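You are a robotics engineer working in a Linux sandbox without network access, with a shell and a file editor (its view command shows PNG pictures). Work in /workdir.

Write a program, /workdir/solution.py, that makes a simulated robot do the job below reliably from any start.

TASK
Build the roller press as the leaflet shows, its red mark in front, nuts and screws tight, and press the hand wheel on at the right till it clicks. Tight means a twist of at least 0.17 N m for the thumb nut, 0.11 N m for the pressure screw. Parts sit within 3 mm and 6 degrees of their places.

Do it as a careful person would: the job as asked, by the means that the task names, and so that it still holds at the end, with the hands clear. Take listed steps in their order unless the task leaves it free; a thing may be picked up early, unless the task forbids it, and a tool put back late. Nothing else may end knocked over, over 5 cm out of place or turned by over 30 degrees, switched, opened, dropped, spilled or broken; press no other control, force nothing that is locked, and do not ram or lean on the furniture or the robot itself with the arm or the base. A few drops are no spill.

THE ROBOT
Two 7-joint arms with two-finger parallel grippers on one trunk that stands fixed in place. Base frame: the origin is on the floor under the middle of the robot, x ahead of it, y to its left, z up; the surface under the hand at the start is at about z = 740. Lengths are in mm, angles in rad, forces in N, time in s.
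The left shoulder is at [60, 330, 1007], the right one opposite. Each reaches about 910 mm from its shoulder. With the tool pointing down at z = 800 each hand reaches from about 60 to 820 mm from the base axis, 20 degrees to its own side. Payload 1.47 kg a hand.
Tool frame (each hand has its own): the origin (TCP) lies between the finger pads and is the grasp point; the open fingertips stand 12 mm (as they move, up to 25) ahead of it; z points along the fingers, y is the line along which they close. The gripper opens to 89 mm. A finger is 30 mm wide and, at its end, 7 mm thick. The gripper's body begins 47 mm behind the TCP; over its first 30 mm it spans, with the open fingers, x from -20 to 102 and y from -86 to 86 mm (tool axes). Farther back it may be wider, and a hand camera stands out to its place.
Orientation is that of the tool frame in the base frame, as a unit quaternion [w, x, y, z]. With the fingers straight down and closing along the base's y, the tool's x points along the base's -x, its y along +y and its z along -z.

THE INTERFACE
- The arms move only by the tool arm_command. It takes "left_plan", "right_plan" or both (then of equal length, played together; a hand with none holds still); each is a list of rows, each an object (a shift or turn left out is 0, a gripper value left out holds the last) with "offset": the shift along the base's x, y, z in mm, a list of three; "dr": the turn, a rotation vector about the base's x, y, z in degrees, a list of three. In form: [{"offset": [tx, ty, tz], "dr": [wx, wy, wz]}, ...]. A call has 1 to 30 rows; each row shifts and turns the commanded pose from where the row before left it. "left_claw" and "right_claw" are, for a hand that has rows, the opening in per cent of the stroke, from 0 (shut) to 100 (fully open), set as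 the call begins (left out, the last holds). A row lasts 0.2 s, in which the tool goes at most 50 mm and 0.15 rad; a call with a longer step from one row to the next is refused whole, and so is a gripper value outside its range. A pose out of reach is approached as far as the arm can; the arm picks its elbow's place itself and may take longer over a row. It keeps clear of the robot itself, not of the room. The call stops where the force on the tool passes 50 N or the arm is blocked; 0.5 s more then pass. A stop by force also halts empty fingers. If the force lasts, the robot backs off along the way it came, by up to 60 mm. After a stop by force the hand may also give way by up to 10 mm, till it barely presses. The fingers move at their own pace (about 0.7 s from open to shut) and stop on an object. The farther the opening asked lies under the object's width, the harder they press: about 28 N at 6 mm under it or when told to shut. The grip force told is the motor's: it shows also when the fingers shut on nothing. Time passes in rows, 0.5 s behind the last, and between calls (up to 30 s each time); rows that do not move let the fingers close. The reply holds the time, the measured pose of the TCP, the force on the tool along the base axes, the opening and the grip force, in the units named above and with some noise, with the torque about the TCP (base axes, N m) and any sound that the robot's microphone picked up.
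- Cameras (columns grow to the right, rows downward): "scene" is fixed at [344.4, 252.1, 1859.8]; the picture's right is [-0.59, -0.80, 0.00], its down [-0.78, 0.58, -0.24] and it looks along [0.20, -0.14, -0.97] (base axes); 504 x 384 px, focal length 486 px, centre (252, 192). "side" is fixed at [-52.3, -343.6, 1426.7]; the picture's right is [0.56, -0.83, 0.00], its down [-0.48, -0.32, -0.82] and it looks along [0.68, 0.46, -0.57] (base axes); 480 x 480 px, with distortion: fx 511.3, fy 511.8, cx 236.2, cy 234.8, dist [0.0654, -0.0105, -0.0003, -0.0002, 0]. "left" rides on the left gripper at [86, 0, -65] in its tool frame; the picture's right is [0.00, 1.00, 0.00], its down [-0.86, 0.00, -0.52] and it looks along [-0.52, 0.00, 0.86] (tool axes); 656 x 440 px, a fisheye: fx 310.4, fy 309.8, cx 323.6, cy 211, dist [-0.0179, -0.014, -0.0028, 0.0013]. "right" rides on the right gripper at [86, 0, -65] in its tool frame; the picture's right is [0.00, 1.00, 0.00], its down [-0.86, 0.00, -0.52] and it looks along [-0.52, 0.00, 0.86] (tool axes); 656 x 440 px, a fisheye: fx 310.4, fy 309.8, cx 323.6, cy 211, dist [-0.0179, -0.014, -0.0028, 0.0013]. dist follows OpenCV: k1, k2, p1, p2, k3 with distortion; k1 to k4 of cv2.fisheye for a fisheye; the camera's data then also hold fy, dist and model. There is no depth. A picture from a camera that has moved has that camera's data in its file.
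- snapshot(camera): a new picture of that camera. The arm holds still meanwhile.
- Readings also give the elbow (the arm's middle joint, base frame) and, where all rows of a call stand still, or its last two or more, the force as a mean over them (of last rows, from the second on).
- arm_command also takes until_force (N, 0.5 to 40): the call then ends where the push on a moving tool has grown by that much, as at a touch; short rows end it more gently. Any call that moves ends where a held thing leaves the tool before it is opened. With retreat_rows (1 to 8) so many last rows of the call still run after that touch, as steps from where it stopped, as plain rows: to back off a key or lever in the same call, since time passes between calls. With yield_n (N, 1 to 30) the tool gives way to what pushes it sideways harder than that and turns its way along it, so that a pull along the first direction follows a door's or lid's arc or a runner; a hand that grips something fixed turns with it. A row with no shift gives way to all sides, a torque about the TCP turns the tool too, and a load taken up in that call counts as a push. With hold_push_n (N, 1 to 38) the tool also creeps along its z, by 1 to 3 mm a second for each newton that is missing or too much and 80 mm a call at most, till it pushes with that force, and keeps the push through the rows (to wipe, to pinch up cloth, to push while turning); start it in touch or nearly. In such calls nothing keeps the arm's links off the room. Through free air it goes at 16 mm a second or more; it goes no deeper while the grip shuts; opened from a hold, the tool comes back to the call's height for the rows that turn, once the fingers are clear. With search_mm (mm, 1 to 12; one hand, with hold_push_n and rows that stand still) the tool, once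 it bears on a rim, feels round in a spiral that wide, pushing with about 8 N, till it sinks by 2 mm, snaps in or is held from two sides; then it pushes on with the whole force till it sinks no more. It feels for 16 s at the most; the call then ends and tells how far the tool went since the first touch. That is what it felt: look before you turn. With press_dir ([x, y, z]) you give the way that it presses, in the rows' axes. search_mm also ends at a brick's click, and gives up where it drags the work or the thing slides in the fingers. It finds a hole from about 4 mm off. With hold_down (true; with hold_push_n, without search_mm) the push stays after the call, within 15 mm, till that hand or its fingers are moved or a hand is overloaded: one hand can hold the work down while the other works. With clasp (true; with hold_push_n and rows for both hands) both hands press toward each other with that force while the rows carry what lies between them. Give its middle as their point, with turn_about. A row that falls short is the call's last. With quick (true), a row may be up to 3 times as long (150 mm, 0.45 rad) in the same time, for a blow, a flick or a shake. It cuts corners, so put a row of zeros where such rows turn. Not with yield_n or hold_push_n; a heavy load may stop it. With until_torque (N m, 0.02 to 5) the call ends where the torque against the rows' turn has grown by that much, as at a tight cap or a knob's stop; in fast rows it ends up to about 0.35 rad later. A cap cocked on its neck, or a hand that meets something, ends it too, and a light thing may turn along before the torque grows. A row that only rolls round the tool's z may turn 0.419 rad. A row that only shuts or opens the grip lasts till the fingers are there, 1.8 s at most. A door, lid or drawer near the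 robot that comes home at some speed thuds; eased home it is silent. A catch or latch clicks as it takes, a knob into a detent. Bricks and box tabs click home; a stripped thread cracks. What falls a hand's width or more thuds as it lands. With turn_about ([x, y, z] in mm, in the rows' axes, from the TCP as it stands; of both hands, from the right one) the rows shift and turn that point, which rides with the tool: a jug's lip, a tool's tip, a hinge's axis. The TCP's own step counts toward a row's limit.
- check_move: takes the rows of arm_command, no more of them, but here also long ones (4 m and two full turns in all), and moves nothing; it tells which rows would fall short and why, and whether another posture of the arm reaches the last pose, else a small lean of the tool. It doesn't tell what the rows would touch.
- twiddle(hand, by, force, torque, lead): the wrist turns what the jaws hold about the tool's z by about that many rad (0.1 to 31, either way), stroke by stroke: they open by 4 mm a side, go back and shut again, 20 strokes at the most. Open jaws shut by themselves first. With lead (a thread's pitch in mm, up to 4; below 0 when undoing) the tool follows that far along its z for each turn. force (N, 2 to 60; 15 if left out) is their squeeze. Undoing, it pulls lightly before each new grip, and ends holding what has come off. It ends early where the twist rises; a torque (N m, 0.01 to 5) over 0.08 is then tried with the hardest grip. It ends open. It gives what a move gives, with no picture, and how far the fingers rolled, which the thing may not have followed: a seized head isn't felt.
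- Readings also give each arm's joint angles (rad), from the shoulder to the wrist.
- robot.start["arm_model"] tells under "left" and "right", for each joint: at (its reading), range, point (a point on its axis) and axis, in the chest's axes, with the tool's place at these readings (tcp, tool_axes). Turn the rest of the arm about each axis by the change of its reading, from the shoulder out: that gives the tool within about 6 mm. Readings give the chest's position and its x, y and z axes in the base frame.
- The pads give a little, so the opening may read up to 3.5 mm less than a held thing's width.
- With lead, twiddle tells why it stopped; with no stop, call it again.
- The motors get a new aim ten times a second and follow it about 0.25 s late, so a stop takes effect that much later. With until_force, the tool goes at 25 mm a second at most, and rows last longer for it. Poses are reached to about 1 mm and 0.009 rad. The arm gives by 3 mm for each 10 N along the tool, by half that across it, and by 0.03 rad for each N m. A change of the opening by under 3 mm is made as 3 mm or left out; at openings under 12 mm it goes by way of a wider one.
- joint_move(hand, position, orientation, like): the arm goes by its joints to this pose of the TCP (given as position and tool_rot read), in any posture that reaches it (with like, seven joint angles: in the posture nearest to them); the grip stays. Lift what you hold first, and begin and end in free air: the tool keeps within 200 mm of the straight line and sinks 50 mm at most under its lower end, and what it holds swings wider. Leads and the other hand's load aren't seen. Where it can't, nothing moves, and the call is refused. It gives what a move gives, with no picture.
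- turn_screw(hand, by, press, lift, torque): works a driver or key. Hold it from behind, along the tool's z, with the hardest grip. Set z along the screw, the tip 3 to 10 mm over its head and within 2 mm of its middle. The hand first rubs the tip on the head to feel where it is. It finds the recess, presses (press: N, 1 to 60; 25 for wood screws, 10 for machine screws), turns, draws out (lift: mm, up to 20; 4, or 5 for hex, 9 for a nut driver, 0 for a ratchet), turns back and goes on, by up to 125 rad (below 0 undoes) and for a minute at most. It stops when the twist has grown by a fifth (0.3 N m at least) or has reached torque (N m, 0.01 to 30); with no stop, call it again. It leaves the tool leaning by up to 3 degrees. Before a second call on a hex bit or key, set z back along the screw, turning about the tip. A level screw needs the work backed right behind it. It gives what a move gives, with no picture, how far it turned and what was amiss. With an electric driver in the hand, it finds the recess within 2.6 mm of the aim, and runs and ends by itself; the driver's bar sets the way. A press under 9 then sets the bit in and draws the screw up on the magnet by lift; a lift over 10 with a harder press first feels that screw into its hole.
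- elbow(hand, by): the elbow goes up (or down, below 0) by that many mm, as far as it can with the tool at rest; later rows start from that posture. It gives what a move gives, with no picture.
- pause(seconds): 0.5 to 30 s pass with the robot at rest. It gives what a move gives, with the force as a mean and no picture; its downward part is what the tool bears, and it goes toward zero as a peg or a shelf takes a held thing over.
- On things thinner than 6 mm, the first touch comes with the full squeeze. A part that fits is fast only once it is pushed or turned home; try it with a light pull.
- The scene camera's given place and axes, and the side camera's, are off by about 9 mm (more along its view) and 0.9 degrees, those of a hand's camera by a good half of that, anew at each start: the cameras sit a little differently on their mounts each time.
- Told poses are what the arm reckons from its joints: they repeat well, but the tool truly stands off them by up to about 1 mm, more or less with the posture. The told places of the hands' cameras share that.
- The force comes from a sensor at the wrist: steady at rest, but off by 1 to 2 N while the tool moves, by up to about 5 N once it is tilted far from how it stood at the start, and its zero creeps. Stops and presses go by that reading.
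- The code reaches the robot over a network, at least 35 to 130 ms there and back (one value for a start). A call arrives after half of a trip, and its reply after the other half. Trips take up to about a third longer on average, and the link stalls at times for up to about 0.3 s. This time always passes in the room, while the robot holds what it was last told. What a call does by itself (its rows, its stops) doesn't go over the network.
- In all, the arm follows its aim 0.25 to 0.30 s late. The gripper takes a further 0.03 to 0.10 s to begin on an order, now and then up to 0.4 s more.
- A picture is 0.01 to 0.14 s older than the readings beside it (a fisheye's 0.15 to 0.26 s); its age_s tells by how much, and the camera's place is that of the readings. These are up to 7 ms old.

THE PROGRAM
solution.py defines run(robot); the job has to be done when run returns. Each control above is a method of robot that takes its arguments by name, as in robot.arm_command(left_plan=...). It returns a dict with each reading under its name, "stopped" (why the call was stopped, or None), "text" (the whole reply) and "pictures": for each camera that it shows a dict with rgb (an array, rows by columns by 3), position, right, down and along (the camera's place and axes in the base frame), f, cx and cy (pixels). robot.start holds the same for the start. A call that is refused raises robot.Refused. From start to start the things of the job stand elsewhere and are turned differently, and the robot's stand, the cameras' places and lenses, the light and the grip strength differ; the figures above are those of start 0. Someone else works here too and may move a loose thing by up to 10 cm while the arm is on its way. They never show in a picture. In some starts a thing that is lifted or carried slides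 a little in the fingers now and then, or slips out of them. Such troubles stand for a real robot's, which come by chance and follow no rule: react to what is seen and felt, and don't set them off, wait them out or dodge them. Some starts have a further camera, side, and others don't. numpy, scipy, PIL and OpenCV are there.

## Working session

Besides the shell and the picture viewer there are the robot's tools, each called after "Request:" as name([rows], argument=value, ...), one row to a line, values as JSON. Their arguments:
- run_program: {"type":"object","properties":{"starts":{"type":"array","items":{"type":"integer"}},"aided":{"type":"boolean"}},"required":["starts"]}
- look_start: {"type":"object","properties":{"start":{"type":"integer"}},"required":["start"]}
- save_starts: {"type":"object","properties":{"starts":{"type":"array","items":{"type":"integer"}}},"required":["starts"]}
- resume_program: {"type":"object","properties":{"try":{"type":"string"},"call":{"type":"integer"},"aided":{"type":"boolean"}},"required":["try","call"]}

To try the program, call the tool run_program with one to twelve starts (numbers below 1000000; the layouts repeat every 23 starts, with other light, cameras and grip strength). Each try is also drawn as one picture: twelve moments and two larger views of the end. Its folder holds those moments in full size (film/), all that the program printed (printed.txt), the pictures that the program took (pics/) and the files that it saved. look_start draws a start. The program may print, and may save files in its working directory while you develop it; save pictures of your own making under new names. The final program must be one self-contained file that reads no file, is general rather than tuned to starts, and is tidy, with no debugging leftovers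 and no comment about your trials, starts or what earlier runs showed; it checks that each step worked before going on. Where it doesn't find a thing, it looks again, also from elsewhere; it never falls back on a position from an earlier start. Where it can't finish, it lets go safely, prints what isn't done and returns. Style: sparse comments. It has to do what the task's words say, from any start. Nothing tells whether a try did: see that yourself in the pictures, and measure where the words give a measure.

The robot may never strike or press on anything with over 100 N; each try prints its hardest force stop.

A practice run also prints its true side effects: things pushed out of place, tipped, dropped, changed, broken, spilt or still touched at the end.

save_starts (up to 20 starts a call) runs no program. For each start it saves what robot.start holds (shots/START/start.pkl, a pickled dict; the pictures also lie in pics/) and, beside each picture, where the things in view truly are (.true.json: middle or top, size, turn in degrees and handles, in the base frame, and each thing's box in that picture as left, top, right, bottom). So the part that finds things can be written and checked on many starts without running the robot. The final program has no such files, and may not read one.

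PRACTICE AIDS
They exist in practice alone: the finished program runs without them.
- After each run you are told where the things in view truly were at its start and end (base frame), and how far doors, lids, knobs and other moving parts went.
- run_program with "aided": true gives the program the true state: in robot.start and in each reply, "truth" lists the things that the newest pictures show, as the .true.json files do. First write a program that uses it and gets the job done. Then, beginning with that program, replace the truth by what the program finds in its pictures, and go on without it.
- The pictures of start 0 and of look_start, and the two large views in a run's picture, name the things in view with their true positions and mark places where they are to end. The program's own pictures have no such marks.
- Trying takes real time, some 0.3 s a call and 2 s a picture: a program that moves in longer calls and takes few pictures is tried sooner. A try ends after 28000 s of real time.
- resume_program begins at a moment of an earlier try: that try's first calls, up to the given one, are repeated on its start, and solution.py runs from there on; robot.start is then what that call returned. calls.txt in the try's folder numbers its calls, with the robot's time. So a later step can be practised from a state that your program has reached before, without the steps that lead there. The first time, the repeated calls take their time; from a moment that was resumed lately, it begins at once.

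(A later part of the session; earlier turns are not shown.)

```bash
cd /workdir/dev; cat p7_plan.py p8_bench.py
```

```text
# ---------------------------------------------------------------- choosing grasps

class Fixture:
    """Something that stays where it is and must not be touched."""

    def __init__(self, solid, T):
        self.shape, self.pose, self.centre = Shape([solid], step=100), T, apply(T, solid.ends.mean((0, 1)))


def surroundings(frame, half, views, parts):
    """The board, the table, the leaflet's room behind the board, and boxes round whatever lies beside it."""
    (a, b), low = half, TABLE - BOARD
    solids = [box((-a, a), (-b, b), (-40, 0)), box((-a - 60, 600), (-900, 900), (-40, low)),
              Prism([(a + 45, low), (a + 400, low), (a + 400, 300), (a + 215, 300)], 1, -900, 900)]
    maps = np.array([from_above(v, np.where(v.covered(parts)[..., None], np.nan, v.tint - v.arm.table), TABLE) for v in views])
    bare = np.all(abs(maps) < [0.14, 0.25, 0.8], -1).any(0)
    beside = within(frame, (a - 5, b + 200)) & ~within(frame, half, 12)
    labels, count = ndimage.label(ndimage.binary_opening(beside & ~bare & np.isfinite(maps[..., 0]).any(0), iterations=3))
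    for label in range(1, count + 1):
        x, y = ((GRID[labels == label] - frame[:2, 3]) @ frame[:2, :2]).T
        solids.append(box((x.min() - 6, x.max() + 6), (y.min() - 6, y.max() + 6), (low, 90)))
    return [Fixture(solid, frame) for solid in solids]


def clearance(shape, T, obstacles):
    """About the least distance of a shape from the obstacles, up to 30."""
    least, middle = 30.0, apply(T, shape.centre)
    for o in obstacles:
        if dist(middle, o.centre) < shape.radius + o.shape.radius + least:
            across = inv(o.pose) @ T
            for points, other in ((apply(across, shape.skin), o.shape), (apply(inv(across), o.shape.skin), shape)):
                near = np.all((points > other.lo - least) & (points < other.hi + least), 1)
                if near.any():
                    least = min(least, other.depth(points[near]).min())
    return least


def likenesses(kind, T):
    """All poses in which a part looks as it does at T."""
    if kind.round_axis is None:
        return [T @ twin for twin in kind.twins]
    own, axis = np.eye(3)[kind.round_axis], T[:3, kind.round_axis]
    level = unit(np.cross(axis, Z)) if abs(axis[2]) < 0.9 else X
    spin = np.degrees(np.arctan2(np.cross(T[:3, 0], level) @ axis, T[:3, 0] @ level))
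    return [T @ turn(own, spin + a) @ twin for twin in kind.twins for a in range(0, 360, 15 if abs(axis[2]) < 0.9 else 30)]


def nearest_likeness(kind, T, to):
    """The pose that looks like T and is least turned from the other."""
    best = min((T @ twin for twin in kind.twins),
               key=lambda L: np.linalg.norm(rotvec(L, to)) if kind.round_axis is None else
               angle(L[:3, kind.round_axis], to[:3, kind.round_axis]))
    if kind.round_axis is None:
        return best
    a, b = to[:3, kind.round_axis], best[:3, kind.round_axis]
    return pose(best[:3, 3], turn(np.cross(a, b), angle(a, b)) @ to)


@functools.lru_cache(None)
def grips(kind):
    """For each direction of the tool on the part: the width, and its poses there with their costs, the best first."""
    families, tried = [], []
    pad = np.stack(np.meshgrid(np.arange(-14.0, 15, 2), 0.0, np.arange(-35.0, 0, 2)), -1).reshape(-1, 3)
    for middle, closing, width in kind.pinches:
        tip, hand, found = finger_reach(width), hand_shape(round(min(width + 8, 89))), []
        for y, degrees in itertools.product((closing, -closing), range(0, 360, 15)):
            z = apply(turn(closing, degrees), -Z)
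            R, poses = np.array([np.cross(y, z), y, z]).T, []
            alike = [L @ pose(middle, R) for L in likenesses(kind, SAME)]
            if any(np.allclose(L, T, atol=0.01) for L in alike for T in tried):
                continue
            tried.append(pose(middle, R))
            for bite, slide in itertools.product((13, 10, 7, 4, 1, -2, -5), (0, -6, 6, -11, 11)):
                G = pose(middle + R @ [slide, 0, bite - tip], R)
                touching = [apply(G, pad + [0, side * (width / 2 - 0.8), tip]) for side in (-1, 1)]
                touching = min((P[kind.shape.depth(P) < 0] for P in touching), key=len)
                if len(touching) >= 14 and clearance(hand, G, [Part(kind, SAME)]) > 1.5:
                    poses.append((len(touching), abs((touching.mean(0) - middle) @ R[:, 0]), abs(slide), G))
            found.append(poses)
        most = max(p[0] for poses in found for p in poses)
        families += [(width, sorted(((2 * (1 - n / most) + 0.08 * off + 0.02 * slide, G) for n, off, slide, G in poses),
                                    key=lambda p: p[0])) for poses in found if poses]
    return families


@dataclasses.dataclass
class Goal:
    """Where a part is to go: it comes in along way from entry mm off, and may be let fall for the last drop mm."""
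    pose: np.ndarray
    entry: float = 0.0
    drop: float = 0.0
    way: np.ndarray = dataclasses.field(default_factory=lambda: -Z)
    lean: float = 62.0


@dataclasses.dataclass
class Plan:
    cost: float
    arm: Arm
    take: np.ndarray
    leave: np.ndarray
    width: float
    opening: float
    drop: float


def tipping(part, goal):
    """By how many degrees a part has to be tipped to stand as at its goal."""
    return angle(nearest_up(part, goal.pose), Z)


def reach_cost(arm, T, by):
    room = min(arm.kinematics.room(arm.kinematics.solve(P)) for P in (T, moved(T, by)))
    return 4 * max(0.35 - room, 0) if room > 0.08 else np.inf


def plan_move(part, goal, arms, obstacles, limit, shunned=()):
    """The best way to take a part and bring it to its goal with one hand, or None. shunned: grasps that have failed."""
    kind, others = part.kind, [o for o in obstacles if o is not part]
    bottom = apply(part.pose, part.shape.corners)[:, 2].min()
    under = [Fixture(box((-60, 60), (-60, 60), (-30, 0)), shift(*part.centre[:2], bottom))] * (kind is BRIDGE)

    def taking(T, width):
        for extra in (14, 7):
            hand = hand_shape(round(width), round(min(width + extra, 89)))
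            gap = clearance(hand, T, others + under)
            if gap > 0.7 and clearance(hand, moved(T, 25 * Z), others) > 0.7:
                failures = sum(dist(S[:3, 3], T[:3, 3]) < 5 and angle(S[:3, 2], T[:3, 2]) < 20 for S in shunned)
                return 0.3 * max(3 - gap, 0) + 0.5 * (extra < 10) + 2 * failures, min(width + extra, 89)
        return np.inf, 0

    def leaving(T, width):
        hand = hand_shape(round(width), round(min(width + 7, 89)))
        for drop in np.arange(0, goal.drop + 1, 2):
            gap = clearance(hand, moved(T, -drop * goal.way), others)
            if gap > 1 and all(clearance(hand, moved(T, -d * goal.way), others) > 1 for d in (drop + 20, drop + 45)):
                return 0.3 * max(3 - gap, 0) + 0.1 * drop, drop
        return np.inf, 0

    class End:
        """One end of the move for one direction of the tool on the part."""

        def __init__(self, T, G, most, scale, by, judge):
            leans = [(angle((L @ G)[:3, 2], -Z), L) for L in likenesses(kind, T)]
            self.ways = sorted((((a / scale) ** 2, L) for a, L in leans if a < most), key=lambda w: w[0])
            self.least = self.ways[0][0] if self.ways else np.inf
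            self.reach = functools.lru_cache(None)(lambda arm, i: reach_cost(arm, self.ways[i][1] @ G, by))
            self.judge = judge

        def best(self, arm, G, width, limit):
            found = np.inf, None, 0
            for i, (lean, L) in enumerate(self.ways):
                if lean < limit and lean + self.reach(arm, i) < limit:
                    cost, detail = self.judge(L @ G, width)
                    if lean + self.reach(arm, i) + cost < limit:
                        found = lean + self.reach(arm, i) + cost, L @ G, detail
                        limit = found[0] - 0.15
            return found

    options = [(End(part.pose, poses[0][1], 62, 30, 55 * Z, taking),
                End(goal.pose, poses[0][1], goal.lean, 24, -goal.way * (goal.entry + 12), leaving), width, poses)
               for width, poses in grips(kind)]
    best = None
    for start, end, width, poses in sorted(options, key=lambda o: o[0].least + o[1].least):
        for (cost, G), arm in itertools.product(poses, arms):
            first, take, opening = start.best(arm, G, width, limit - cost - end.least)
            second, leave, drop = end.best(arm, G, width, limit - cost - first)
            if cost + first + second < limit:
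                best = Plan(cost + first + second, arm, inv(part.pose) @ take, leave, width, opening, drop)
                limit = best.cost - 0.1
    return best


def place_cost(T, arms, obstacles):
    """How badly a place suits the base: its studs must be in reach of an upright hand, and the parts clear of it."""
    def bend(arm, x, y):
        q = arm.kinematics.solve(T @ shift(x, y, 175) @ HALF_TURN @ DOWN)
        return 0 if q is None else q[3]

    least = min(max(bend(arm, x, y) for arm in arms) for x, y in STUDS)
    return 10 * max(0.95 - least, 0) + max(25 - clearance(BASE.shape, T, obstacles), 0) / 8


def strokes(spread=70.0):
    """For each stud and direction, where the base comes as that stud is raised and dragged: x, y and yaw after each 8 mm,
    in its own frame. The base then bears on its far feet, within about spread of a point opposite the stud."""
    ways = np.array([(stud, (np.cos(a), np.sin(a))) for stud in STUDS for a in np.arange(24) * np.pi / 12])
    studs, along = (ways[:, i] @ [1, 1j] for i in (0, 1))
    levers, yaw, states = 2.06 * studs, np.zeros(len(ways)), []
    for length in range(2, 57, 2):
        yaw = yaw + 2 * (along / (levers * np.exp(1j * yaw))).imag * abs(levers) ** 2 / (spread ** 2 + abs(levers) ** 2)
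        states.append((studs + length * along - studs * np.exp(1j * yaw), yaw))
    places, yaws = (np.array(s[3::4]).T for s in zip(*states))
    return ways, places, yaws


def next_stroke(base, goal, obstacles, board, half, arms):
    """The stud, direction, length and turn of the first of the strokes that bring the base to its goal,
    clear of the obstacles, with its feet on the board and the stud in reach."""
    taken = np.zeros((720, 720), np.uint8)
    for part in obstacles:
        for hull in np.split((apply(inv(goal) @ part.pose, part.shape.skin)[:, :2] + 360).astype(np.int32), part.shape.cuts):
            cv2.fillConvexPoly(taken, cv2.convexHull(hull), 1)
            cv2.polylines(taken, [cv2.convexHull(hull)], True, 1, 9 if part.kind is CHEEK else 1)
    free = ndimage.distance_transform_edt(taken.T == 0)
    rim = np.vstack([e[0] for e in rectangle((-95, 95), (-85, 85), 0, 8)] + [BASE.shape.corners[:4]])
    gaps = np.array([np.min([free[x:x + 441:3, y:y + 441:3] for x, y in np.round(apply(turn(Z, a), rim)[:, :2] + 140).astype(int)], 0)
                     for a in range(0, 180, 2)])
    ways, places, yaws = strokes()
    studs = (ways[:, 0] @ [1, 1j])[:, None]
    ends = studs * np.exp(1j * yaws) + places
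    shoulders = [apply(inv(goal), arm.kinematics.shoulder)[:2] @ [1, 1j] for arm in arms]
    start, middle = inv(goal) @ base.pose, (inv(goal) @ board)[0, 3]
    at, yaw, cost, first = np.array([start[:2, 3] @ [1, 1j]]), np.radians([yaw_of(start)]), np.zeros(1), None
    best = np.inf, 0
    for _ in range(26):
        at, heading = at[:, None, None], np.exp(1j * yaw)[:, None, None]
        far = np.min([np.maximum(abs(at + studs * heading - s), abs(at + ends * heading - s)) for s in shoulders], 0) > 685
        at, yaw = at + places * heading, yaw[:, None, None] + yaws
        i, j = (np.clip(np.round((c + 220) / 3), 0, 146).astype(int) for c in (at.real, at.imag))
        gap = gaps[np.round(np.degrees(yaw) / 2).astype(int) % 90, i, j]
        beyond = abs(at.real - middle) + FEET[0][0] * abs(np.cos(yaw)) + FEET[0][1] * abs(np.sin(yaw)) - half[0]
        cost = (cost[:, None, None] + 1 + np.cumsum(0.03 + 4 * np.exp(-gap / 4) + 0.02 * np.maximum(beyond + 6, 0) ** 2 + 99 * far, 2)).ravel()
        at, yaw = at.ravel(), yaw.ravel()
        first = np.arange(yaws.size) if first is None else np.repeat(first, yaws.size)
        askew = abs(wrap(np.degrees(yaw)))
        total = cost + np.maximum(askew - 2, 0) + np.maximum(abs(at) - 12, 0) / 5
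        best = min(best, (total.min(), first[total.argmin()]))
        order = np.argsort(cost + askew / 7 + abs(at) / 100)[:30000]
        _, keep = np.unique(np.round(np.c_[at.real / 10, at.imag / 5, np.degrees(yaw) / 4][order]) @ [1, 1e2, 1e4], return_index=True)
        keep = order[np.sort(keep)[:400]]
        at, yaw, cost, first = at[keep], yaw[keep], cost[keep], first[keep]
        if cost.min() > best[0]:
            break
    way, steps = divmod(best[1], yaws.shape[1])
    return ways[way][0], ways[way][1], 8 * (steps + 1), np.degrees(yaws[way, steps])


# ---------------------------------------------------------------- keeping track of the table

SURVEY = {"left": [((630, 470), 330, 200, 20), ((630, 150), 330, 165, 22), ((600, 130), 290, 50, 5), ((600, 380), 290, 280, 5),
                   ((560, 480), 300, 110, 15)],
          "right": [((630, -250), 320, 170, 20), ((630, -40), 320, 200, 22), ((600, -130), 280, 310, 5), ((600, -200), 280, 80, 5)]}
PARKED = {"left": flat(400, 480, 1020, 200) @ DOWN, "right": flat(400, -480, 1020, 160) @ DOWN}


class Bench:
    """The two arms, and what is known of the things before them."""

    def __init__(self, robot):
        self.arms = [Arm(robot, side) for side in ("left", "right")]
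        self.parts, self.fixed, self.mirages = [], [], []
        self.base = self.busy = self.board = self.half = None

    def others(self, *parts):
        return [p for p in self.parts if p not in parts]

    def loose(self, kind):
        return [p for p in self.parts if p.kind is kind and p.seat is None]

    def missing(self, kind):
        return kind.count - sum(p.kind is kind for p in self.parts)

    def press(self):
        return [self.base] + [p for p in self.parts if p.seat is not None]

    def room(self, arm, T, opening=None):
        obstacles = self.others(arm.held) + self.fixed
        gap = clearance(hand_shape(round(arm.width), opening and round(opening)), T, obstacles)
        return min(gap, clearance(arm.held.shape, T @ arm.hold, obstacles)) if arm.held else gap

    def travel(self, arm, T, opening=None, alone=True):
        """Brings the tool to T: up, across as low as is safe, and down. The other arm makes way, unless it is to stay."""
        if alone and self.busy not in (None, arm):
            self.travel(self.busy, PARKED[self.busy.side], alone=False)
        self.busy = arm
        step, yawing, kinematics = 30 if arm.held else 45, arm.yawing_to(T), arm.kinematics

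        def raised(P, z):
            P = moved(P, Z * max(z - P[2, 3], 0))
            for _ in range(25):
                q = kinematics.solve(P)
                if q is not None and q[3] > 0.66:
                    break
                P = moved(P, 6 * unit((kinematics.shoulder - P[:3, 3]) * [1, 1, 0]))
            return P

        for z in np.arange(min(arm.aim[2, 3], T[2, 3], 1090), 1100, 15):
            A, B = raised(arm.aim, z), raised(T, z)
            across = between(A, B, step, yawing)
            if all(self.room(arm, P, opening) > 18 for P in [A, *across]):
                break
        if opening is not None and abs(opening - arm.width) > 2 and self.room(arm, arm.aim, opening) < 18:
            arm.move(A)
        if not arm.follow(between(arm.aim, A, 30) + [A] + across + [B] + between(B, T, 25), 1, opening):
            if arm.stopped:
                raise Trouble(f"the {arm.side} arm was stopped on its way: {arm.stopped}")
            arm.swing_to(B)
            if not arm.move(T, rest=1):
                raise Trouble(f"the {arm.side} arm did not get where it was sent")

    def park(self):
        for arm in sorted(self.arms, key=lambda a: a is not self.busy):
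            self.travel(arm, PARKED[arm.side], alone=False)
        self.busy = None

    def overview(self, aside=0):
        views = []
        for arm in self.arms:
            for (x, y), distance, yaw, lean in SURVEY[arm.side]:
                self.travel(arm, arm.viewing(np.array([x - aside, y, BOARD]), distance, yaw + aside / 2, lean), 89)
                views.append(arm.look())
        return views

    def look_around(self, point, distance=250):
        """Views of a place from up to three sides."""
        def poses(arm):
            found = {}
            for yaw, more, lean in itertools.product(range(0, 360, 20), (0, 40, 80), (10, 25)):
                T = arm.viewing(np.asarray(point), distance + more, yaw, lean)
                if yaw not in found and arm.kinematics.room(arm.kinematics.solve(T)) > 0.2 and self.room(arm, T, 89) > 22:
                    found[yaw] = T
            return found

        arm, found = max(((arm, poses(arm)) for arm in self.arms), key=lambda o: len(o[1]) + 2 * (o[0] is self.busy))
        yaws = max(itertools.combinations(found, min(3, len(found))),
                   key=lambda c: min([abs(wrap(a - b)) for a, b in itertools.combinations(c, 2)], default=0))
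        views = []
        for T in sorted((found[yaw] for yaw in yaws), key=lambda T: arm.kinematics.solve(T)[6]):
            self.travel(arm, T, 89)
            views.append(arm.look())
        return views

    def survey(self):
        """Looks over the table, learns how the cameras sit, and finds the parts."""
        for arm in self.arms[::-1]:
            arm.swing_to(PARKED[arm.side])
        self.parts, self.fixed, views, large = [], [], self.overview(), []
        area = within(*find_board(views), -4)
        for kind in (BASE, CHEEK, DRIVE, ROLLER, RUNNER):
            large += hunt(kind, kind.count, views, large, area, alone=True)
        adjust(views, large, (None, 5, 3, 3, 2))
        self.board, self.half = find_board(views)
        for margin, kind in itertools.product((-4, 40), KINDS):
            self.parts += hunt(kind, self.missing(kind), views, self.parts, within(self.board, self.half, margin))
        adjust(views, self.parts, (4, 3, 2, 2))
        for part in self.parts:
            part.pose, part.level = levelled(part), True
            settle(part, views, self.parts)
        if self.missing(BASE):
            raise Trouble("the base was not found")
        self.base = self.loose(BASE)[0]
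        face_mark(self.base, views)
        self.fixed = surroundings(self.board, self.half, views, self.parts) + find_stands(self.loose(SCREW), views, self.parts)

    def find_press(self, views, without=None):
        press = [p for p in self.press() if p is not without]
        share, count = fit(views, press, (3, 3, 0.4, 0.1, 0.1, 2), self.parts, expected=levelled(self.base))
        self.move_press(self.base.pose)
        return share, count

    def move_press(self, T):
        self.base.pose = T
        for part in self.press()[1:]:
            part.pose = T @ part.seat

    def update(self, views, sure):
        """Forgets the loose parts that the views show to be gone, and seeks all that are missing."""
        area, before = within(self.board @ shift(x=-45), self.half, (65, 160)), self.base.pose
        share, count = self.find_press(views)
        if count < 400 or share < 0.4:
            self.move_press(before)
        if count >= 400 and share < 0.4:
            for base in hunt(BASE, 1, views, self.others(*self.press()), area):
                face_mark(base, views)
                self.move_press(base.pose)
                if self.find_press(views)[0] < share + 0.1:
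                    self.move_press(before)
        for part in self.others(*self.press()):
            trial = Part(part.kind, part.pose)
            share, count = fit(views, [trial], LEVEL, self.others(part), (4, 3, 2, 2))
            if count > 3 * part.shape.radius:
                if share * min(1, 0.2 + 1.3 * colour_share(views, trial, self.others(part))) < 0.3:
                    self.parts.remove(part)
                elif share > 0.55:
                    part.pose = trial.pose
        on_board, on_press = within(self.board, self.half), within(self.base.pose, (95, 85), 10)
        levels = [(BOARD, on_board), (TABLE, area & ~on_board), (BOARD + 14, on_press), (BOARD + 63.6, on_press)]
        for kind in KINDS[1:]:
            found = [p for level, cells in levels for p in hunt(kind, self.missing(kind), views, self.parts, cells, level=level)]
            for part in sorted(found, key=lambda p: -p.quality):
                refuted = any(p.kind is kind and dist(p.centre, part.centre) < 15 and p.quality > part.quality - 0.1 for p in self.mirages)
                if self.missing(kind) and part.quality > sure and not refuted and not any(overlap(part, p) for p in self.parts):
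                    self.parts.append(part)

    def search(self, kind):
        """Looks over the whole table for a part that is missing."""
        for aside in (0, 50, -30):
            self.update(self.overview(aside), 0.4)
            if self.loose(kind):
                return
        raise Trouble(f"no {kind.name} was found")
```

```bash
cd /workdir/dev; cat p2_parts.py p4_kin.py p5_arm.py
```

```text
# ---------------------------------------------------------------- the parts (mm; in the press x is back, y left, z up)

TABLE, BOARD = 740.0, 746.0
SAME, HALF_TURN = np.eye(4), turn(Z, 180)
STUDS = [(29 * a, 63 * b) for b in (1, -1) for a in (1, -1)]
FEET = [(77 * a, 67 * b, 0) for b in (1, -1) for a in (1, -1)]


def mirrored(outlines, half):
    return [Prism(np.array(o) * [side, 1], 1, -half, half) for o in outlines for side in (-1, 1)]


def holes(places, z, radius):
    return [ring_points((x, 0, z), 2, radius, 1) for x in places]


class Kind:
    """A sort of part. colours: rows of middles and spreads of View.tint; rests: the ways it can lie, with their heights
    over the board; twins: the turns that leave it the same, as does any turn about round_axis;
    pinches: the point, closing direction and width of each way to take it."""

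    def __init__(self, name, count, shape, colours, rests, twins, pinches, round_axis=None):
        self.name, self.count, self.shape, self.colours = name, count, shape, np.array(colours)
        self.twins, self.pinches, self.round_axis, self.sure = twins, pinches, round_axis, 0.5
        self.rests = [shift(z=lift - apply(R, shape.corners)[:, 2].min()) @ R for R, lift in rests]

    def period(self, rest):
        """After how many degrees of yaw the resting part looks the same."""
        P = apply(rest, self.shape.corners)
        middle = shift(*apply(rest, self.shape.centre))
        same = [a for a in (22.5, 180) if self.shape.depth(apply(inv(rest) @ middle @ turn(Z, a) @ inv(middle), P)).max() < 0.3]
        return {22.5: 1, 180: 180}[same[0]] if same else 360


class Part:
    def __init__(self, kind, T):
        self.kind, self.shape, self.pose = kind, kind.shape, T
        self.seat, self.quality, self.level = None, 0.0, True

    @property
    def centre(self):
        return apply(self.pose, self.shape.centre)


def over(z):
    """The half turn about x that swaps the heights 0 and z."""
    return shift(z=z) @ turn(X, 180)


GREY, WHITE = [-0.13, 0.28, -0.05, 0.06, 0.1, 0.5], [-0.13, 0.25, 0.22, 0.055, 0.09, 0.22]
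SLATE, BLACK = [-0.13, 0.31, -0.85, 0.06, 0.09, 0.35], [-0.08, 0.28, -1.3, 0.09, 0.16, 0.55]
GREEN, RED = [-0.4, 0.02, -1, 0.17, 0.14, 0.6], [0.65, 0.17, -0.9, 0.22, 0.18, 0.6]
BRASS, BROWN = [0.1, -0.75, -0.45, 0.16, 0.33, 0.65], [0.27, -0.03, -0.65, 0.1, 0.13, 0.4]
CREAM = [-0.11, 0.19, 0.15, 0.05, 0.07, 0.25]
ON_SIDE = turn(X, 90)

BASE = Kind("base", 1, Shape([box((-95, 95), (-85, 85), (0, 14))] + [Cylinder(2.9, 2, 14, 126, at) for at in STUDS],
                             rectangle((-91, -78.8), (-25, 25), 14), 3),
            [SLATE], [(SAME, 0)], [SAME], [])
CHEEK = Kind("cheek", 2, Shape([box((-84, 84), (-9, 9), (0, 10))] + mirrored([
    [(14, 0), (42, 0), (42, 92), (16, 92), (14, 88)], [(14, 0), (84, 0), (84, 32), (14, 32)],
    [(14, 0), (66.4, 0), (66.4, 38), (64.5, 42), (14, 42)], [(84, 0), (73.6, 0), (73.6, 38), (75.5, 42), (84, 42)]], 9),
    holes((-29, 29), 92, 3.3) + holes((-29, 29), 0, 3.3)),
    [GREEN], [(SAME, 0), (ON_SIDE, 0)], [SAME, HALF_TURN], [((0, 0, 80), X, 84)])
BEARING = Kind("bearing", 4, Shape([box((-13.6, 13.6), (-13.5, 13.5), (0, 12))] + mirrored([
    [(5.35, 0), (13.6, 0), (13.6, 24), (8.4, 24), (5.35, 20)]], 13.5) + [
    box((13.6 * a, 18 * a), (9.55 * b, 13.5 * b), (0, 24)) for a in (-1, 1) for b in (-1, 1)], step=1.3),
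    [BRASS], [(SAME, 0), (over(24), 0), (ON_SIDE, 0), (turn(Y, 90), 0)], [SAME, HALF_TURN], [((0, 0, 12), Y, 27)])
RUNNER = Kind("runner", 2, Shape([Cylinder(8, 1, -52.5, 52.5), Cylinder(3, 1, -72, 72)]),
              [WHITE], [(SAME, 0)], [SAME, HALF_TURN], [((0, 0, 0), X, 16)], 1)
ROLLER = Kind("bed roller", 1, Shape([Cylinder(16, 1, -47, 47), Cylinder(5, 1, -77, 77)]),
              [GREY], [(SAME, 0)], [SAME, HALF_TURN], [((0, 0, 0), X, 32)], 1)
DRIVE = Kind("drive roller", 1, Shape([Cylinder(16, 1, -47, 47), Cylinder(5, 1, -104, 77), Cylinder(9, 1, -85, -82)]),
             [BLACK], [(SAME, 0)], [SAME], [((0, 0, 0), X, 32)], 1)
BED = Kind("sliding bed", 1, Shape([box((-92, 92), (-52.5, 52.5), (0, 6)), box((-66, 66), (-45, 45), (0, 6.6))] + [
    box((80 * a, 92 * a), (-25, 25), (0, 22)) for a in (-1, 1)], step=3),
    [BROWN, CREAM], [(SAME, 6), (SAME, 0)], [SAME, HALF_TURN], [((86, 0, 15), X, 12)])
BRIDGE = Kind("bridge", 2, Shape([box((-42, 42), (-9, 9), (0, 10))], holes((-29, 0, 29), 10, 3.3) + holes((-29, 0, 29), 0, 3.3)),
              [RED], [(SAME, 6), (SAME, 0), (ON_SIDE, 0)], [SAME, HALF_TURN, over(10), over(10) @ HALF_TURN], [((0, 0, 5), Y, 18)])
NUT = Kind("thumb nut", 4, Shape([Cylinder(10.8, 2, 3, 14), Cylinder(7, 2, 0, 3)], holes([0], 14, 3) + holes([0], 0, 3), 1.3),
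           [GREY], [(SAME, 0), (ON_SIDE, 0), (over(14), 0)], [SAME], [((0, 0, 8.5), Y, 21.6)], 2)
SCREW = Kind("pressure screw", 2, Shape([Cylinder(13.6, 2, 40, 53), Cylinder(2.9, 2, 0, 40)], step=1.5),
             [BLACK], [(SAME, 0), (turn(X, 75), 0), (over(53), 0)], [SAME], [((0, 0, 46.5), Y, 27)], 2)
WHEEL = Kind("hand wheel", 1, Shape([Cylinder(38, 1, -7, 7), Cylinder(11, 1, -11, 11)], [
    ring_points((0, side * y, 0), 1, r, 1.5) for side in (-1, 1) for y, r in ((7, 27), (11, 5.1))]),
    [GREEN], [(SAME, 0), (ON_SIDE, 0)], [SAME, HALF_TURN], [((0, 0, 0), X, 76)], 1)
STAND = Kind("screw stand", 2, Shape([Cylinder(9, 2, 0, 10)], holes([0], 10, 3.2), 1.3), [[0, 0, 0, 1, 1, 1]], [(SAME, 0)], [SAME], [], 2)
KINDS = [BASE, CHEEK, BED, DRIVE, ROLLER, RUNNER, BRIDGE, WHEEL, BEARING, SCREW, NUT]

IN_A_STAND = (BED, BRIDGE, SCREW)


@dataclasses.dataclass(eq=False)
class Step:
    """A part's seat in the press. It meets its guides entry mm before the seat and may slide down the last drop mm
    by itself; the last fasten mm are screwed or pressed. The tool may lean by up to lean degrees."""
    kind: Kind
    seat: np.ndarray
    entry: float
    drop: float = 0.0
    fasten: float = 0.0
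    way: tuple = (0, 0, -1)
    lean: float = 50.0


SIDES, SHAFT = (63, -63), 79.6
FRAME = [*[Step(CHEEK, shift(0, y, 14), 112) for y in SIDES[::-1]],
         *[Step(BEARING, shift(0, y, 24), 82, drop=22) for y in SIDES],
         *[Step(RUNNER, shift(x, 0, 49), 13) for x in (70, -70)],
         Step(ROLLER, shift(0, 0, 41), 12),
         Step(BED, shift(0, 0, 57), 49),
         Step(DRIVE, shift(0, 0, SHAFT), 31),
         *[Step(BEARING, shift(0, y, 72.6) @ over(24), 33.4, drop=14) for y in SIDES],
         *[Step(BRIDGE, shift(0, y, 106), 20) for y in SIDES]]
NUTS = [Step(NUT, shift(x, y, 116), 10, fasten=6, lean=20) for x, y in STUDS]
SCREWS = [Step(SCREW, shift(0, y, 96.6), 19.4, fasten=6.9) for y in SIDES]
HAND_WHEEL = Step(WHEEL, shift(0, -96, SHAFT), 19, fasten=1.5, way=(0, 1, 0))
# ---------------------------------------------------------------- the arms

DOWN = np.diag([-1.0, 1.0, -1.0, 1.0])


def skew(a):
    return np.array([[0, -a[2], a[1]], [a[2], 0, -a[0]], [-a[1], a[0], 0]])


class Kinematics:
    """One arm's chain, to tell which tool poses it reaches with its elbow up."""

    def __init__(self, model, chest):
        self.at, self.limits = np.array(model["at"]), np.array(model["range"])
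        self.points, self.axes = apply(chest, model["point"]), unit(model["axis"]) @ chest[:3, :3].T
        self.tool = chest @ pose(model["tcp"], Rotation.from_matrix(np.array(model["tool_axes"]).T).as_matrix())
        self.skews = [(skew(a), skew(a) @ skew(a)) for a in self.axes]
        self.shoulder = self.points[0]
        self.ahead = unit(self.forward(np.array([0, 0.3, 0, 1.8, 0, 1.2, 0]))[0][:2, 3] - self.shoulder[:2])

    def forward(self, q):
        R, t = np.eye(3), np.zeros(3)
        points, axes = np.zeros((7, 3)), np.zeros((7, 3))
        for i, (a, (K, K2)) in enumerate(zip(q - self.at, self.skews)):
            points[i], axes[i] = R @ self.points[i] + t, R @ self.axes[i]
            R = R @ (np.eye(3) + np.sin(a) * K + (1 - np.cos(a)) * K2)
            t = points[i] - R @ self.points[i]
        T = pose(t, R) @ self.tool
        return T, np.r_[np.cross(axes, T[:3, 3] - points).T, 200 * axes.T], axes

    def solve(self, T):
        """Joint angles for a pose, or None. The last joint may come out beyond its range: see room()."""
        wrist = T[:3, 3] - 247 * T[:3, 2] - self.shoulder
        if np.linalg.norm(wrist) > 730:
            return None
        heading = np.arctan2(wrist[1], wrist[0]) - np.arctan2(self.ahead[1], self.ahead[0])
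        q = np.array([heading * self.axes[0, 2], 0.3, 0, 1.8, 0, 1.2, 0])
        now, _, axes = self.forward(q)
        q[6] = rotvec(T, now) @ axes[6]
        for _ in range(25):
            now, J, _ = self.forward(q)
            miss = np.r_[T[:3, 3] - now[:3, 3], 200 * rotvec(T, now)]
            if np.linalg.norm(miss) < 0.5:
                q[6] = np.radians(wrap(np.degrees(q[6])))
                return q if np.all((q[:6] > self.limits[:6, 0] + 0.1) & (q[:6] < self.limits[:6, 1] - 0.1)) else None
            J = np.delete(J, 2, 1)
            step = np.linalg.solve(J.T @ J + 20 * np.eye(6), J.T @ miss)
            q += np.insert(step * min(1, 0.5 / abs(step).max()), 2, 0)
        return None

    def room(self, q):
        """How far (rad) a posture is from the stretched elbow and from the ends of the last joint."""
        return -1.0 if q is None else min(q[3] - 0.62, self.limits[6, 1] - abs(q[6]))




def finger_reach(width):
    """How far the fingertips stand ahead of the TCP."""
    return float(np.interp(width, [0, 20, 30, 45, 60, 76, 89], [24.9, 24.9, 24.6, 23.3, 20.9, 16.7, 12]))


@functools.lru_cache(None)
def hand_shape(width, opened=None, grown=0):
    """The gripper in its tool frame, with the room that the fingers sweep up to a wider opening."""
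    solids = [Prism([(-20, -47), (30, -47), (31, -80), (37, -160), (-37, -160), (-25, -80)], 1, -54, 54),
              Cylinder(42, 2, -300, -150), box((-60, -20), (-19, 19), (-124, -80)), box((30, 90), (-8, 8), (-130, -88))]
    if not grown:
        solids.append(box((76, 114), (-16, 16), (-102, -60)))
    g = grown
    for w in {width, opened or width}:
        h, tip = w / 2, finger_reach(w)
        finger = [(h - g, tip + g), (h + 7 + g, tip + g), (h + 7 + g, tip - 12), (h - g, tip - 12)]
        root = [(h - g, tip - 10 + g), (h + 13 + g, tip - 10 + g), (h + 16 + g, tip - 42), (h - g, tip - 42)]
        link = [(h + 2 - g, tip - 38), (h + 18 + g, tip - 36), (60 + 0.6 * h + g, tip - 63), (52, -80), (12, -60)]
        for side in (-1, 1):
            solids += [Prism(np.array(o) * [side, 1], 0, -15.5 - g, 15.5 + g) for o in (finger, root, link)]
    return Shape(solids, step=8)


def swing_and_yaw(T):
    """An orientation as a lean (rotation vector) after a yaw (degrees) of the upright tool."""
    axis = np.cross(-Z, T[:3, 2])
    swing = unit(axis) * np.radians(angle(-Z, T[:3, 2]))
    return swing, yaw_of(Rotation.from_rotvec(-swing).as_matrix() @ (T @ DOWN)[:3, :3])


def between(A, B, step, yawing=None):
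    """Poses on the straight way from A to B; yawing picks the way round."""
    (swing_a, yaw_a), (swing_b, yaw_b) = swing_and_yaw(A), swing_and_yaw(B)
    yaw = wrap(yaw_b - yaw_a) if yawing is None else yawing + wrap(yaw_b - yaw_a - yawing)
    turning = dist(swing_a, swing_b) + np.radians(abs(yaw))
    n = int(max(dist(A[:3, 3], B[:3, 3]) / step, turning / np.clip(step / 200, 0.03, 0.13))) + 1
    return [stepped(pose(A[:3, 3] + s * (B - A)[:3, 3], turn(Z, yaw_a + s * yaw) @ DOWN),
                    np.r_[0, 0, 0, swing_a + s * (swing_b - swing_a)]) for s in np.arange(1, n + 1) / n]


class Trouble(Exception):
    """A step did not go as planned. lost: a part whose place is no longer known."""

    def __init__(self, what, lost=None):
        super().__init__(what)
        self.lost = lost


class Arm:
    def __init__(self, robot, side):
        start = robot.start
        self.robot, self.side, self.mount = robot, side, MOUNT
        self.kinematics = Kinematics(start["arm_model"][side], pose(start["chest position"], np.array(start["chest axes"]).T))
        self.held = self.hold = self.held_width = self.taken_from = self.wood = self.table = None
        self.bias = np.zeros(3)
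        self.read(start)

    def read(self, reply, aim=None):
        """Takes in a reply. The joints move in small steps, so the tool may stand a little off its aim."""
        own = {key[len(self.side) + 1:]: value for key, value in reply.items() if key.startswith(self.side + "_")}
        self.pose = pose(own["position"] + self.bias, Rotation.from_quat(np.roll(own["tool_rot"], -1)).as_matrix())
        self.aim = self.pose if aim is None else stepped(self.pose, np.r_[
            np.clip((aim - self.pose)[:3, 3], -0.7, 0.7), np.clip(rotvec(aim, self.pose), -0.004, 0.004)])
        self.width, self.joints = own["width"], np.array(own["joint angles"])
        self.force, self.moment = np.array(own.get("mean force", own["contact_force"])), np.array(own["moment"])
        self.stopped, self.text = reply.get("stopped"), reply.get("text", "")
        self.carry_along()
        if self.held and self.width < self.held_width - 4:
            part, self.held, self.aim = self.held, None, self.pose
            raise Trouble(f"the {part.kind.name} slipped out of the fingers", part)

    def call(self, control, **arguments):
        try:
            return getattr(self.robot, control)(**arguments)
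        except self.robot.Refused as refusal:
            raise Trouble(f"{control} was refused: {refusal}")

    def carry_along(self):
        if self.held:
            self.held.pose = self.pose @ self.hold

    def follow(self, poses, rest=0, opening=None, **options):
        """Moves through the poses, a row each, and stands for some rows. False if the arm was stopped or fell short."""
        rows = [{"offset": (B - A)[:3, 3].tolist(), "dr": np.degrees(rotvec(B, A)).tolist()}
                for A, B in zip([self.aim, *poses], poses)] + [{}] * rest
        goal = poses[-1] if poses else self.aim
        if opening is not None:
            options[self.side + "_claw"] = float(np.clip(opening / 0.887, 0, 100))
        for first in range(0, len(rows), 30):
            self.read(self.call("arm_command", **{self.side + "_plan": rows[first:first + 30]}, **options), goal)
            if self.stopped:
                self.aim = self.pose
                return False
        return dist(goal[:3, 3], self.pose[:3, 3]) < 4 and np.linalg.norm(rotvec(goal, self.pose)) < 0.04

    def move(self, T, step=30, **options):
        return self.follow(between(self.aim, T, step), **options)

    def shift(self, by, step=30, **options):
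        return self.move(moved(self.aim, by), step, **options)

    def place(self, T):
        """Moves to a near pose and trims off what the joints' steps leave over."""
        self.move(T, 10)
        for _ in range(3):
            miss = (T - self.pose)[:3, 3]
            if np.linalg.norm(miss[:2]) < 0.4:
                break
            self.shift(0.8 * miss)

    def advance(self, way, length, step, force, **options):
        """Goes along way by length or till it is held up, and gives how much is left. A brush in passing does not end it."""
        end = self.pose[:3, 3] @ way + length
        for _ in range(5):
            if self.shift(way * length, step, until_force=force, **options) and not self.stopped:
                return 0.0
            before, length = length, end - self.pose[:3, 3] @ way
            if length < 0.6 or before - length < 0.6:
                break
        return length

    def grip(self, opening):
        self.follow([], 1, opening)

    def ease(self):
        """Gives way to what pushes the tool, until it barely presses."""
        for _ in range(8):
            self.aim = self.pose
            if np.linalg.norm(self.force) < 4.5:
                return
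            self.shift(self.force / 3, rest=2)

    def twiddle(self, by, **options):
        self.read(self.call("twiddle", hand=self.side, by=by, **options))

    def swing_to(self, T):
        q = self.kinematics.solve(T)
        self.read(self.call("joint_move", hand=self.side, position=T[:3, 3].tolist(), **({} if q is None else {"like": q.tolist()}),
                            orientation=np.roll(Rotation.from_matrix(T[:3, :3]).as_quat(), 1).tolist()))

    def yawing_to(self, T):
        """About how far the tool has to yaw to T for its last joint to stay in range."""
        q = self.kinematics.solve(T)
        if q is None:
            return None
        change = q - self.joints
        return float(np.degrees(change[0] + change[2] - change[6]) * self.kinematics.axes[0, 2])

    def look(self):
        picture = self.call("snapshot", camera=self.side)["pictures"][self.side]
        view = View(picture, self, hand_shape(round(self.width), grown=1.5))
        change = (view.tool - self.pose)[:3, 3]
        self.bias, self.aim, self.pose = self.bias + change, moved(self.aim, change), view.tool
        self.carry_along()
        return view

    def viewing(self, point, distance, yaw, lean):
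        """The tool pose from which the camera has the point in the clear part of its picture."""
        R = turn(Z, yaw) @ turn(Y, lean) @ DOWN
        return moved(R, point - apply(R @ self.mount, distance * unit([0, -0.15, 1])))
```

```bash
cd /workdir/dev; cat p1_geometry.py; cat build.py s1.py s4.py st.py pl.py; ls
```

```text
"""Builds the roller press: finds each part by fitting its model to the hand cameras' pictures, then sets it in by feel."""
import dataclasses
import functools
import itertools

import cv2
import numpy as np
from scipy import ndimage
from scipy.spatial.transform import Rotation

# ---------------------------------------------------------------- frames

X, Y, Z = np.eye(3)


def unit(v):
    v = np.asarray(v, float)
    return v / (np.sqrt((v * v).sum(-1, keepdims=True)) + 1e-12)


def shift(x=0.0, y=0.0, z=0.0):
    T = np.eye(4)
    T[:3, 3] = x, y, z
    return T


def turn(axis, degrees):
    T = np.eye(4)
    T[:3, :3] = Rotation.from_rotvec(unit(axis) * np.radians(degrees)).as_matrix()
    return T


def pose(position, R):
    T = np.eye(4)
    T[:3, :3], T[:3, 3] = R[:3, :3], position
    return T


def inv(T):
    return np.linalg.inv(T)


def apply(T, P):
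    return np.asarray(P, float) @ T[:3, :3].T + T[:3, 3]


def moved(T, by):
    return shift(*by) @ T


def rotvec(A, B):
    """The turn from B to A about the base axes, in rad."""
    return Rotation.from_matrix(A[:3, :3] @ B[:3, :3].T).as_rotvec()


def stepped(T, step):
    return pose(T[:3, 3] + step[:3], Rotation.from_rotvec(step[3:]).as_matrix() @ T[:3, :3])


def angle(a, b):
    return float(np.degrees(np.arccos(np.clip(unit(a) @ unit(b), -1, 1))))


def yaw_of(T):
    return float(np.degrees(np.arctan2(T[1, 0], T[0, 0])))


def wrap(degrees, period=360):
    return (degrees + period / 2) % period - period / 2


def dist(a, b):
    return float(np.linalg.norm(np.asarray(a) - np.asarray(b)))


def flat(x, y, z, yaw):
    return shift(x, y, z) @ turn(Z, yaw)


# ---------------------------------------------------------------- shapes

def line_points(a, b, step):
    n = max(1, int(round(dist(a, b) / step)))
    return a + np.outer((np.arange(n) + 0.5) / n, b - a), np.tile(unit(b - a), (n, 1))


def ring_points(centre, axis, radius, step):
    a = np.linspace(0, 2 * np.pi, max(12, int(2 * np.pi * radius / step)), endpoint=False)
    e1, e2 = np.eye(3)[(axis + 1) % 3], np.eye(3)[(axis + 2) % 3]
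    return (np.asarray(centre, float) + radius * (np.outer(np.cos(a), e1) + np.outer(np.sin(a), e2)),
            np.outer(-np.sin(a), e1) + np.outer(np.cos(a), e2))


class Prism:
    """A convex outline, given in the two other axes in their order, drawn out along one axis."""

    def __init__(self, outline, axis, lo, hi):
        others = [i for i in range(3) if i != axis]
        self.ends = np.zeros((2, len(outline), 3))
        self.ends[:, :, others] = outline
        self.ends[0, :, axis], self.ends[1, :, axis] = min(lo, hi), max(lo, hi)
        A, e = self.ends[0], np.eye(3)[axis]
        n = unit(np.cross(np.roll(A, -1, 0) - A, e))
        n *= np.sign(np.sum(n * (A - A.mean(0)), 1))[:, None]
        self.n = np.vstack([n, e, -e])
        self.d = np.r_[np.sum(n * A, 1), max(lo, hi), -min(lo, hi)]

    def edges(self, step):
        A, B = self.ends
        pairs = [*zip(A, np.roll(A, -1, 0)), *zip(B, np.roll(B, -1, 0)), *zip(A, B)]
        return [line_points(a, b, step) for a, b in pairs]


def box(x, y, z):
    return Prism([(x[0], y[0]), (x[1], y[0]), (x[1], y[1]), (x[0], y[1])], 2, *z)


class Cylinder(Prism):
    def __init__(self, radius, axis, lo, hi, at=(0, 0)):
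        a = np.arange(16) * np.pi / 8
        super().__init__(np.c_[np.cos(a), np.sin(a)] * radius + at, axis, lo, hi)
        self.radius, self.axis, self.centres = radius, axis, self.ends.mean(1)

    def edges(self, step):
        return [ring_points(c, self.axis, self.radius, step) for c in self.centres]

    def limbs(self, eye, step):
        P, tangent = line_points(*self.centres, step)
        w = eye - P[0]
        w[self.axis] = 0
        c = self.radius / max(np.linalg.norm(w), 1e-6)
        if c > 0.5:
            return []
        side = np.cross(tangent[0], unit(w)) * np.sqrt(1 - c * c)
        return [(P + self.radius * (c * unit(w) + s * side), tangent) for s in (-1, 1)]


class Shape:
    """A union of convex solids with its edges; marks are further edges drawn on its faces."""

    def __init__(self, solids, marks=(), step=2.0):
        self.solids, self.step = solids, step
        self.n, self.d = np.vstack([s.n for s in solids]), np.concatenate([s.d for s in solids])
        self.first = np.cumsum([0] + [len(s.d) for s in solids[:-1]])
        corners = np.vstack([s.ends.reshape(-1, 3) for s in solids])
        self.lo, self.hi = corners.min(0), corners.max(0)
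        self.centre, self.radius = (self.lo + self.hi) / 2, dist(self.lo, self.hi) / 2
        self.corners, self.core = corners, np.vstack([(s.ends.reshape(-1, 3) + s.ends.mean((0, 1))) / 2 for s in solids])
        skins = [np.vstack([*s.ends, *[e[0] for e in Prism.edges(s, 8) if len(e[0]) > 1]]) for s in solids]
        self.skin, self.cuts = np.vstack(skins), np.cumsum([len(s) for s in skins[:-1]], dtype=int)
        P, tangent = map(np.vstack, zip(*[e for s in solids for e in s.edges(step)]))
        e1 = unit(np.cross(tangent, [0.53, 0.31, 0.79]))
        e2 = np.cross(tangent, e1)
        filled = np.mean([self.depth(P + 0.6 * (np.cos(a) * e1 + np.sin(a) * e2)) < 0
                          for a in np.arange(48) * np.pi / 24 + 0.01], 0)
        keep = (abs(filled - 0.5) > 0.04) & (filled < 0.9)
        self.points = np.vstack([P[keep], *[m[0] for m in marks]])
        self.tangents = np.vstack([tangent[keep], *[m[1] for m in marks]])

    def depth(self, P):
        """About the distance of points from the surface, below 0 inside."""
        return np.maximum.reduceat(P @ self.n.T - self.d, self.first, 1).min(1)

    def entry(self, eye, rays):
        """Where along eye + t * ray the shape is first met; inf if it is not."""
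        den = rays @ self.n.T
        den[abs(den) < 1e-9] = 1e-9
        t = (self.d - self.n @ eye) / den
        enter = np.maximum.reduceat(np.where(den < 0, t, -np.inf), self.first, 1)
        leave = np.minimum.reduceat(np.where(den > 0, t, np.inf), self.first, 1)
        return np.where((enter < leave) & (leave > 0), enter, np.inf).min(1)

    def hides(self, eye, P):
        rays, ahead = P - eye, self.centre - eye
        length = np.sqrt(np.einsum("ij,ij->i", rays, rays))
        hidden = ahead @ ahead - (rays @ ahead / length) ** 2 < self.radius ** 2
        if hidden.any():
            hidden[hidden] = self.entry(eye, rays[hidden] / length[hidden, None]) < length[hidden] - 0.8
        return hidden

    def outline(self, eye):
        """Edge points and their directions as seen from eye."""
        limbs = [e for s in self.solids if isinstance(s, Cylinder) for e in s.limbs(eye, self.step)]
        P, tangent = map(np.vstack, zip((self.points, self.tangents), *limbs))
        seen = ~self.hides(eye, P)
        return P[seen], tangent[seen]


def rectangle(x, y, z, step=2.0):
    c = np.array([(x[0], y[0], z), (x[1], y[0], z), (x[1], y[1], z), (x[0], y[1], z)], float)
    return [line_points(a, b, step) for a, b in zip(c, np.roll(c, -1, 0))]


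import sys,glob,zlib,base64
# build.py script.py [run call]
s=''.join(open(f).read() for f in sorted(glob.glob('/workdir/dev/p[1-9]_*.py')))+open('/workdir/dev/d_proxy.py').read()+open('/workdir/dev/d_run.py').read()+open(sys.argv[1]).read()
st,call='',0
if len(sys.argv)>2:
    call=int(sys.argv[3]);f=f'/workdir/runs/{sys.argv[2]}/state_{call}.pkl';st=base64.b64encode(zlib.compress(open(f,'rb').read())).decode()
open('/workdir/solution.py','w').write(s+f'\nSTATE={st!r}\nCALL={call}\n');compile(s,'s','exec')
STOP = 99
def script(b, R):
    tasks = b.tasks()
    for i in range(getattr(b, 'done', 0), min(STOP, len(tasks))):
        b.done = i; mark(b, '%d %s' % (i, tasks[i][0])); b.persist(*tasks[i][1:])
    b.done = i + 1; mark(b, 'end'); b.park(); print(b.doubts)
STOP = 99
_follow = Arm.follow
DROP = {}
def follow(self, poses, rest=0, opening=None, **options):
    if self.held and len(poses) > 8 and not options and DROP.get('now'):
        k = min(DROP.pop('now'), len(poses) - 4); w = self.held_width; name = self.held.kind.name
        _follow(self, poses[:k])
        print('DROP', name, self.held.centre.round())
        _follow(self, poses[k:k + 2], 0, min(w + 10, 88.7))
        self.grip(max(w - 8, 0))
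        return _follow(self, poses[k + 2:], rest, opening)
    return _follow(self, poses, rest, opening, **options)
Arm.follow = follow
def script(b, R):
    tasks = b.tasks()
    if not hasattr(b, 'drops'):
        rng = np.random.default_rng(int(abs(R.start['pictures']['scene']['position'][0]) * 1000))
        kinds = [CHEEK, RUNNER, ROLLER, BED, DRIVE, BEARING, BRIDGE, NUT, SCREW, WHEEL]; p = np.array([2, 2, 1, 1, 1, 1.5, 1, 2.5, 2, .7])
        b.drops = {}
        for j in rng.choice(10, 4, replace=False, p=p / p.sum()):
            b.drops[int(rng.choice([i for i, t in enumerate(tasks) if t[0] == 'fit a ' + kinds[j].name]))] = int(rng.integers(1, 12))
    for i in range(getattr(b, 'done', 0), min(STOP, len(tasks))):
        b.done = i; mark(b, '%d %s' % (i, tasks[i][0])); DROP['now'] = b.drops.get(i); b.persist(*tasks[i][1:])
    b.done = i + 1; mark(b, 'end'); b.park(); print(b.doubts)
from n1 import *
import io
ALL=[*FRAME,*NUTS,*SCREWS,HAND_WHEEL];_K={k.name:k for k in KINDS+[STAND]}
def state(run,n):
    class U(pickle.Unpickler):
        def persistent_load(s,p): return ALL[p[1]] if p[0]=='t' else _K[p[1]] if p[0]=='k' else None if p[0]=='r' else _K[p[1]].shape if p[0]=='s' else globals()[p[1]]
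    b=U(open(f'/workdir/runs/{run}/state_{n}.pkl','rb')).load();b.mirages=[];return b
def views_of(b,run,ns,S=None):
    S=S or shots(run);out=[]
    for n in ns:
        if n in S:
            pic=S[n]['pic'];out.append(View(pic,b.arms[S[n]['side']=='right'],hand_shape(round(S[n]['w']),grown=1.5)))
    return out
from dv import *
ims=[]
for s in map(int,sys.argv[1:]):
    im=np.full((300,520,3),255,'u1')
    px=lambda P:np.c_[(650-P[:,1])*.5,(900-P[:,0])*.5].astype('i4')
    for p in truth(s):
        for sol in p.shape.solids: cv2.polylines(im,[cv2.convexHull(px(apply(p.pose,sol.ends.reshape(-1,3))))],1,(0,0,0))
        if p.kind is BASE:
            cv2.circle(im,tuple(px(p.centre[None])[0].tolist()),64,(255,0,0));cv2.circle(im,tuple(px(apply(p.pose,[[-85,0,0]]))[0].tolist()),5,(255,0,0),-1);cv2.putText(im,'%d %s'%(s,p.centre[:2]),(4,20),0,.6,(0,0,0))
    ims.append(im)
sheet(ims,3)
bak37
build.py
c1.py
d_fine.py
d_proxy.py
d_run.py
d_survey.py
dims.json
dv.py
ed.py
g1.py
geo.py
k1.py
lay0.pkl
lay12.pkl
lay13.pkl
lay19.pkl
lay5.pkl
lay6.pkl
lay8.pkl
lay9.pkl
leaf.py
lib0.py
m1.py
m2.py
meas.py
n1.py
n10.py
n2.py
n3.py
n4.py
n5.py
n6.py
n7.py
n8.py
n9.py
o1.txt
o2.txt
old
ov.py
p1_geometry.py
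p2_parts.py
p3_vision.py
p4_kin.py
p5_arm.py
p6_find.py
p7_plan.py
p8_bench.py
p9_job.py
pl.py
prof
r1.py
s1.py
s2.py
s3.py
s4.py
shapes.py
st.py
stats.pkl
sv0.pkl
sv12.pkl
sv13.pkl
sv19.pkl
sv5.pkl
sv6.pkl
sv8.pkl
sv9.pkl
t1.py
t10.py
t11.py
t12.py
t13.py
t2.py
t3.py
t4.py
t5.py
t6.py
t7.py
t8.py
t9.py
tr.py
```

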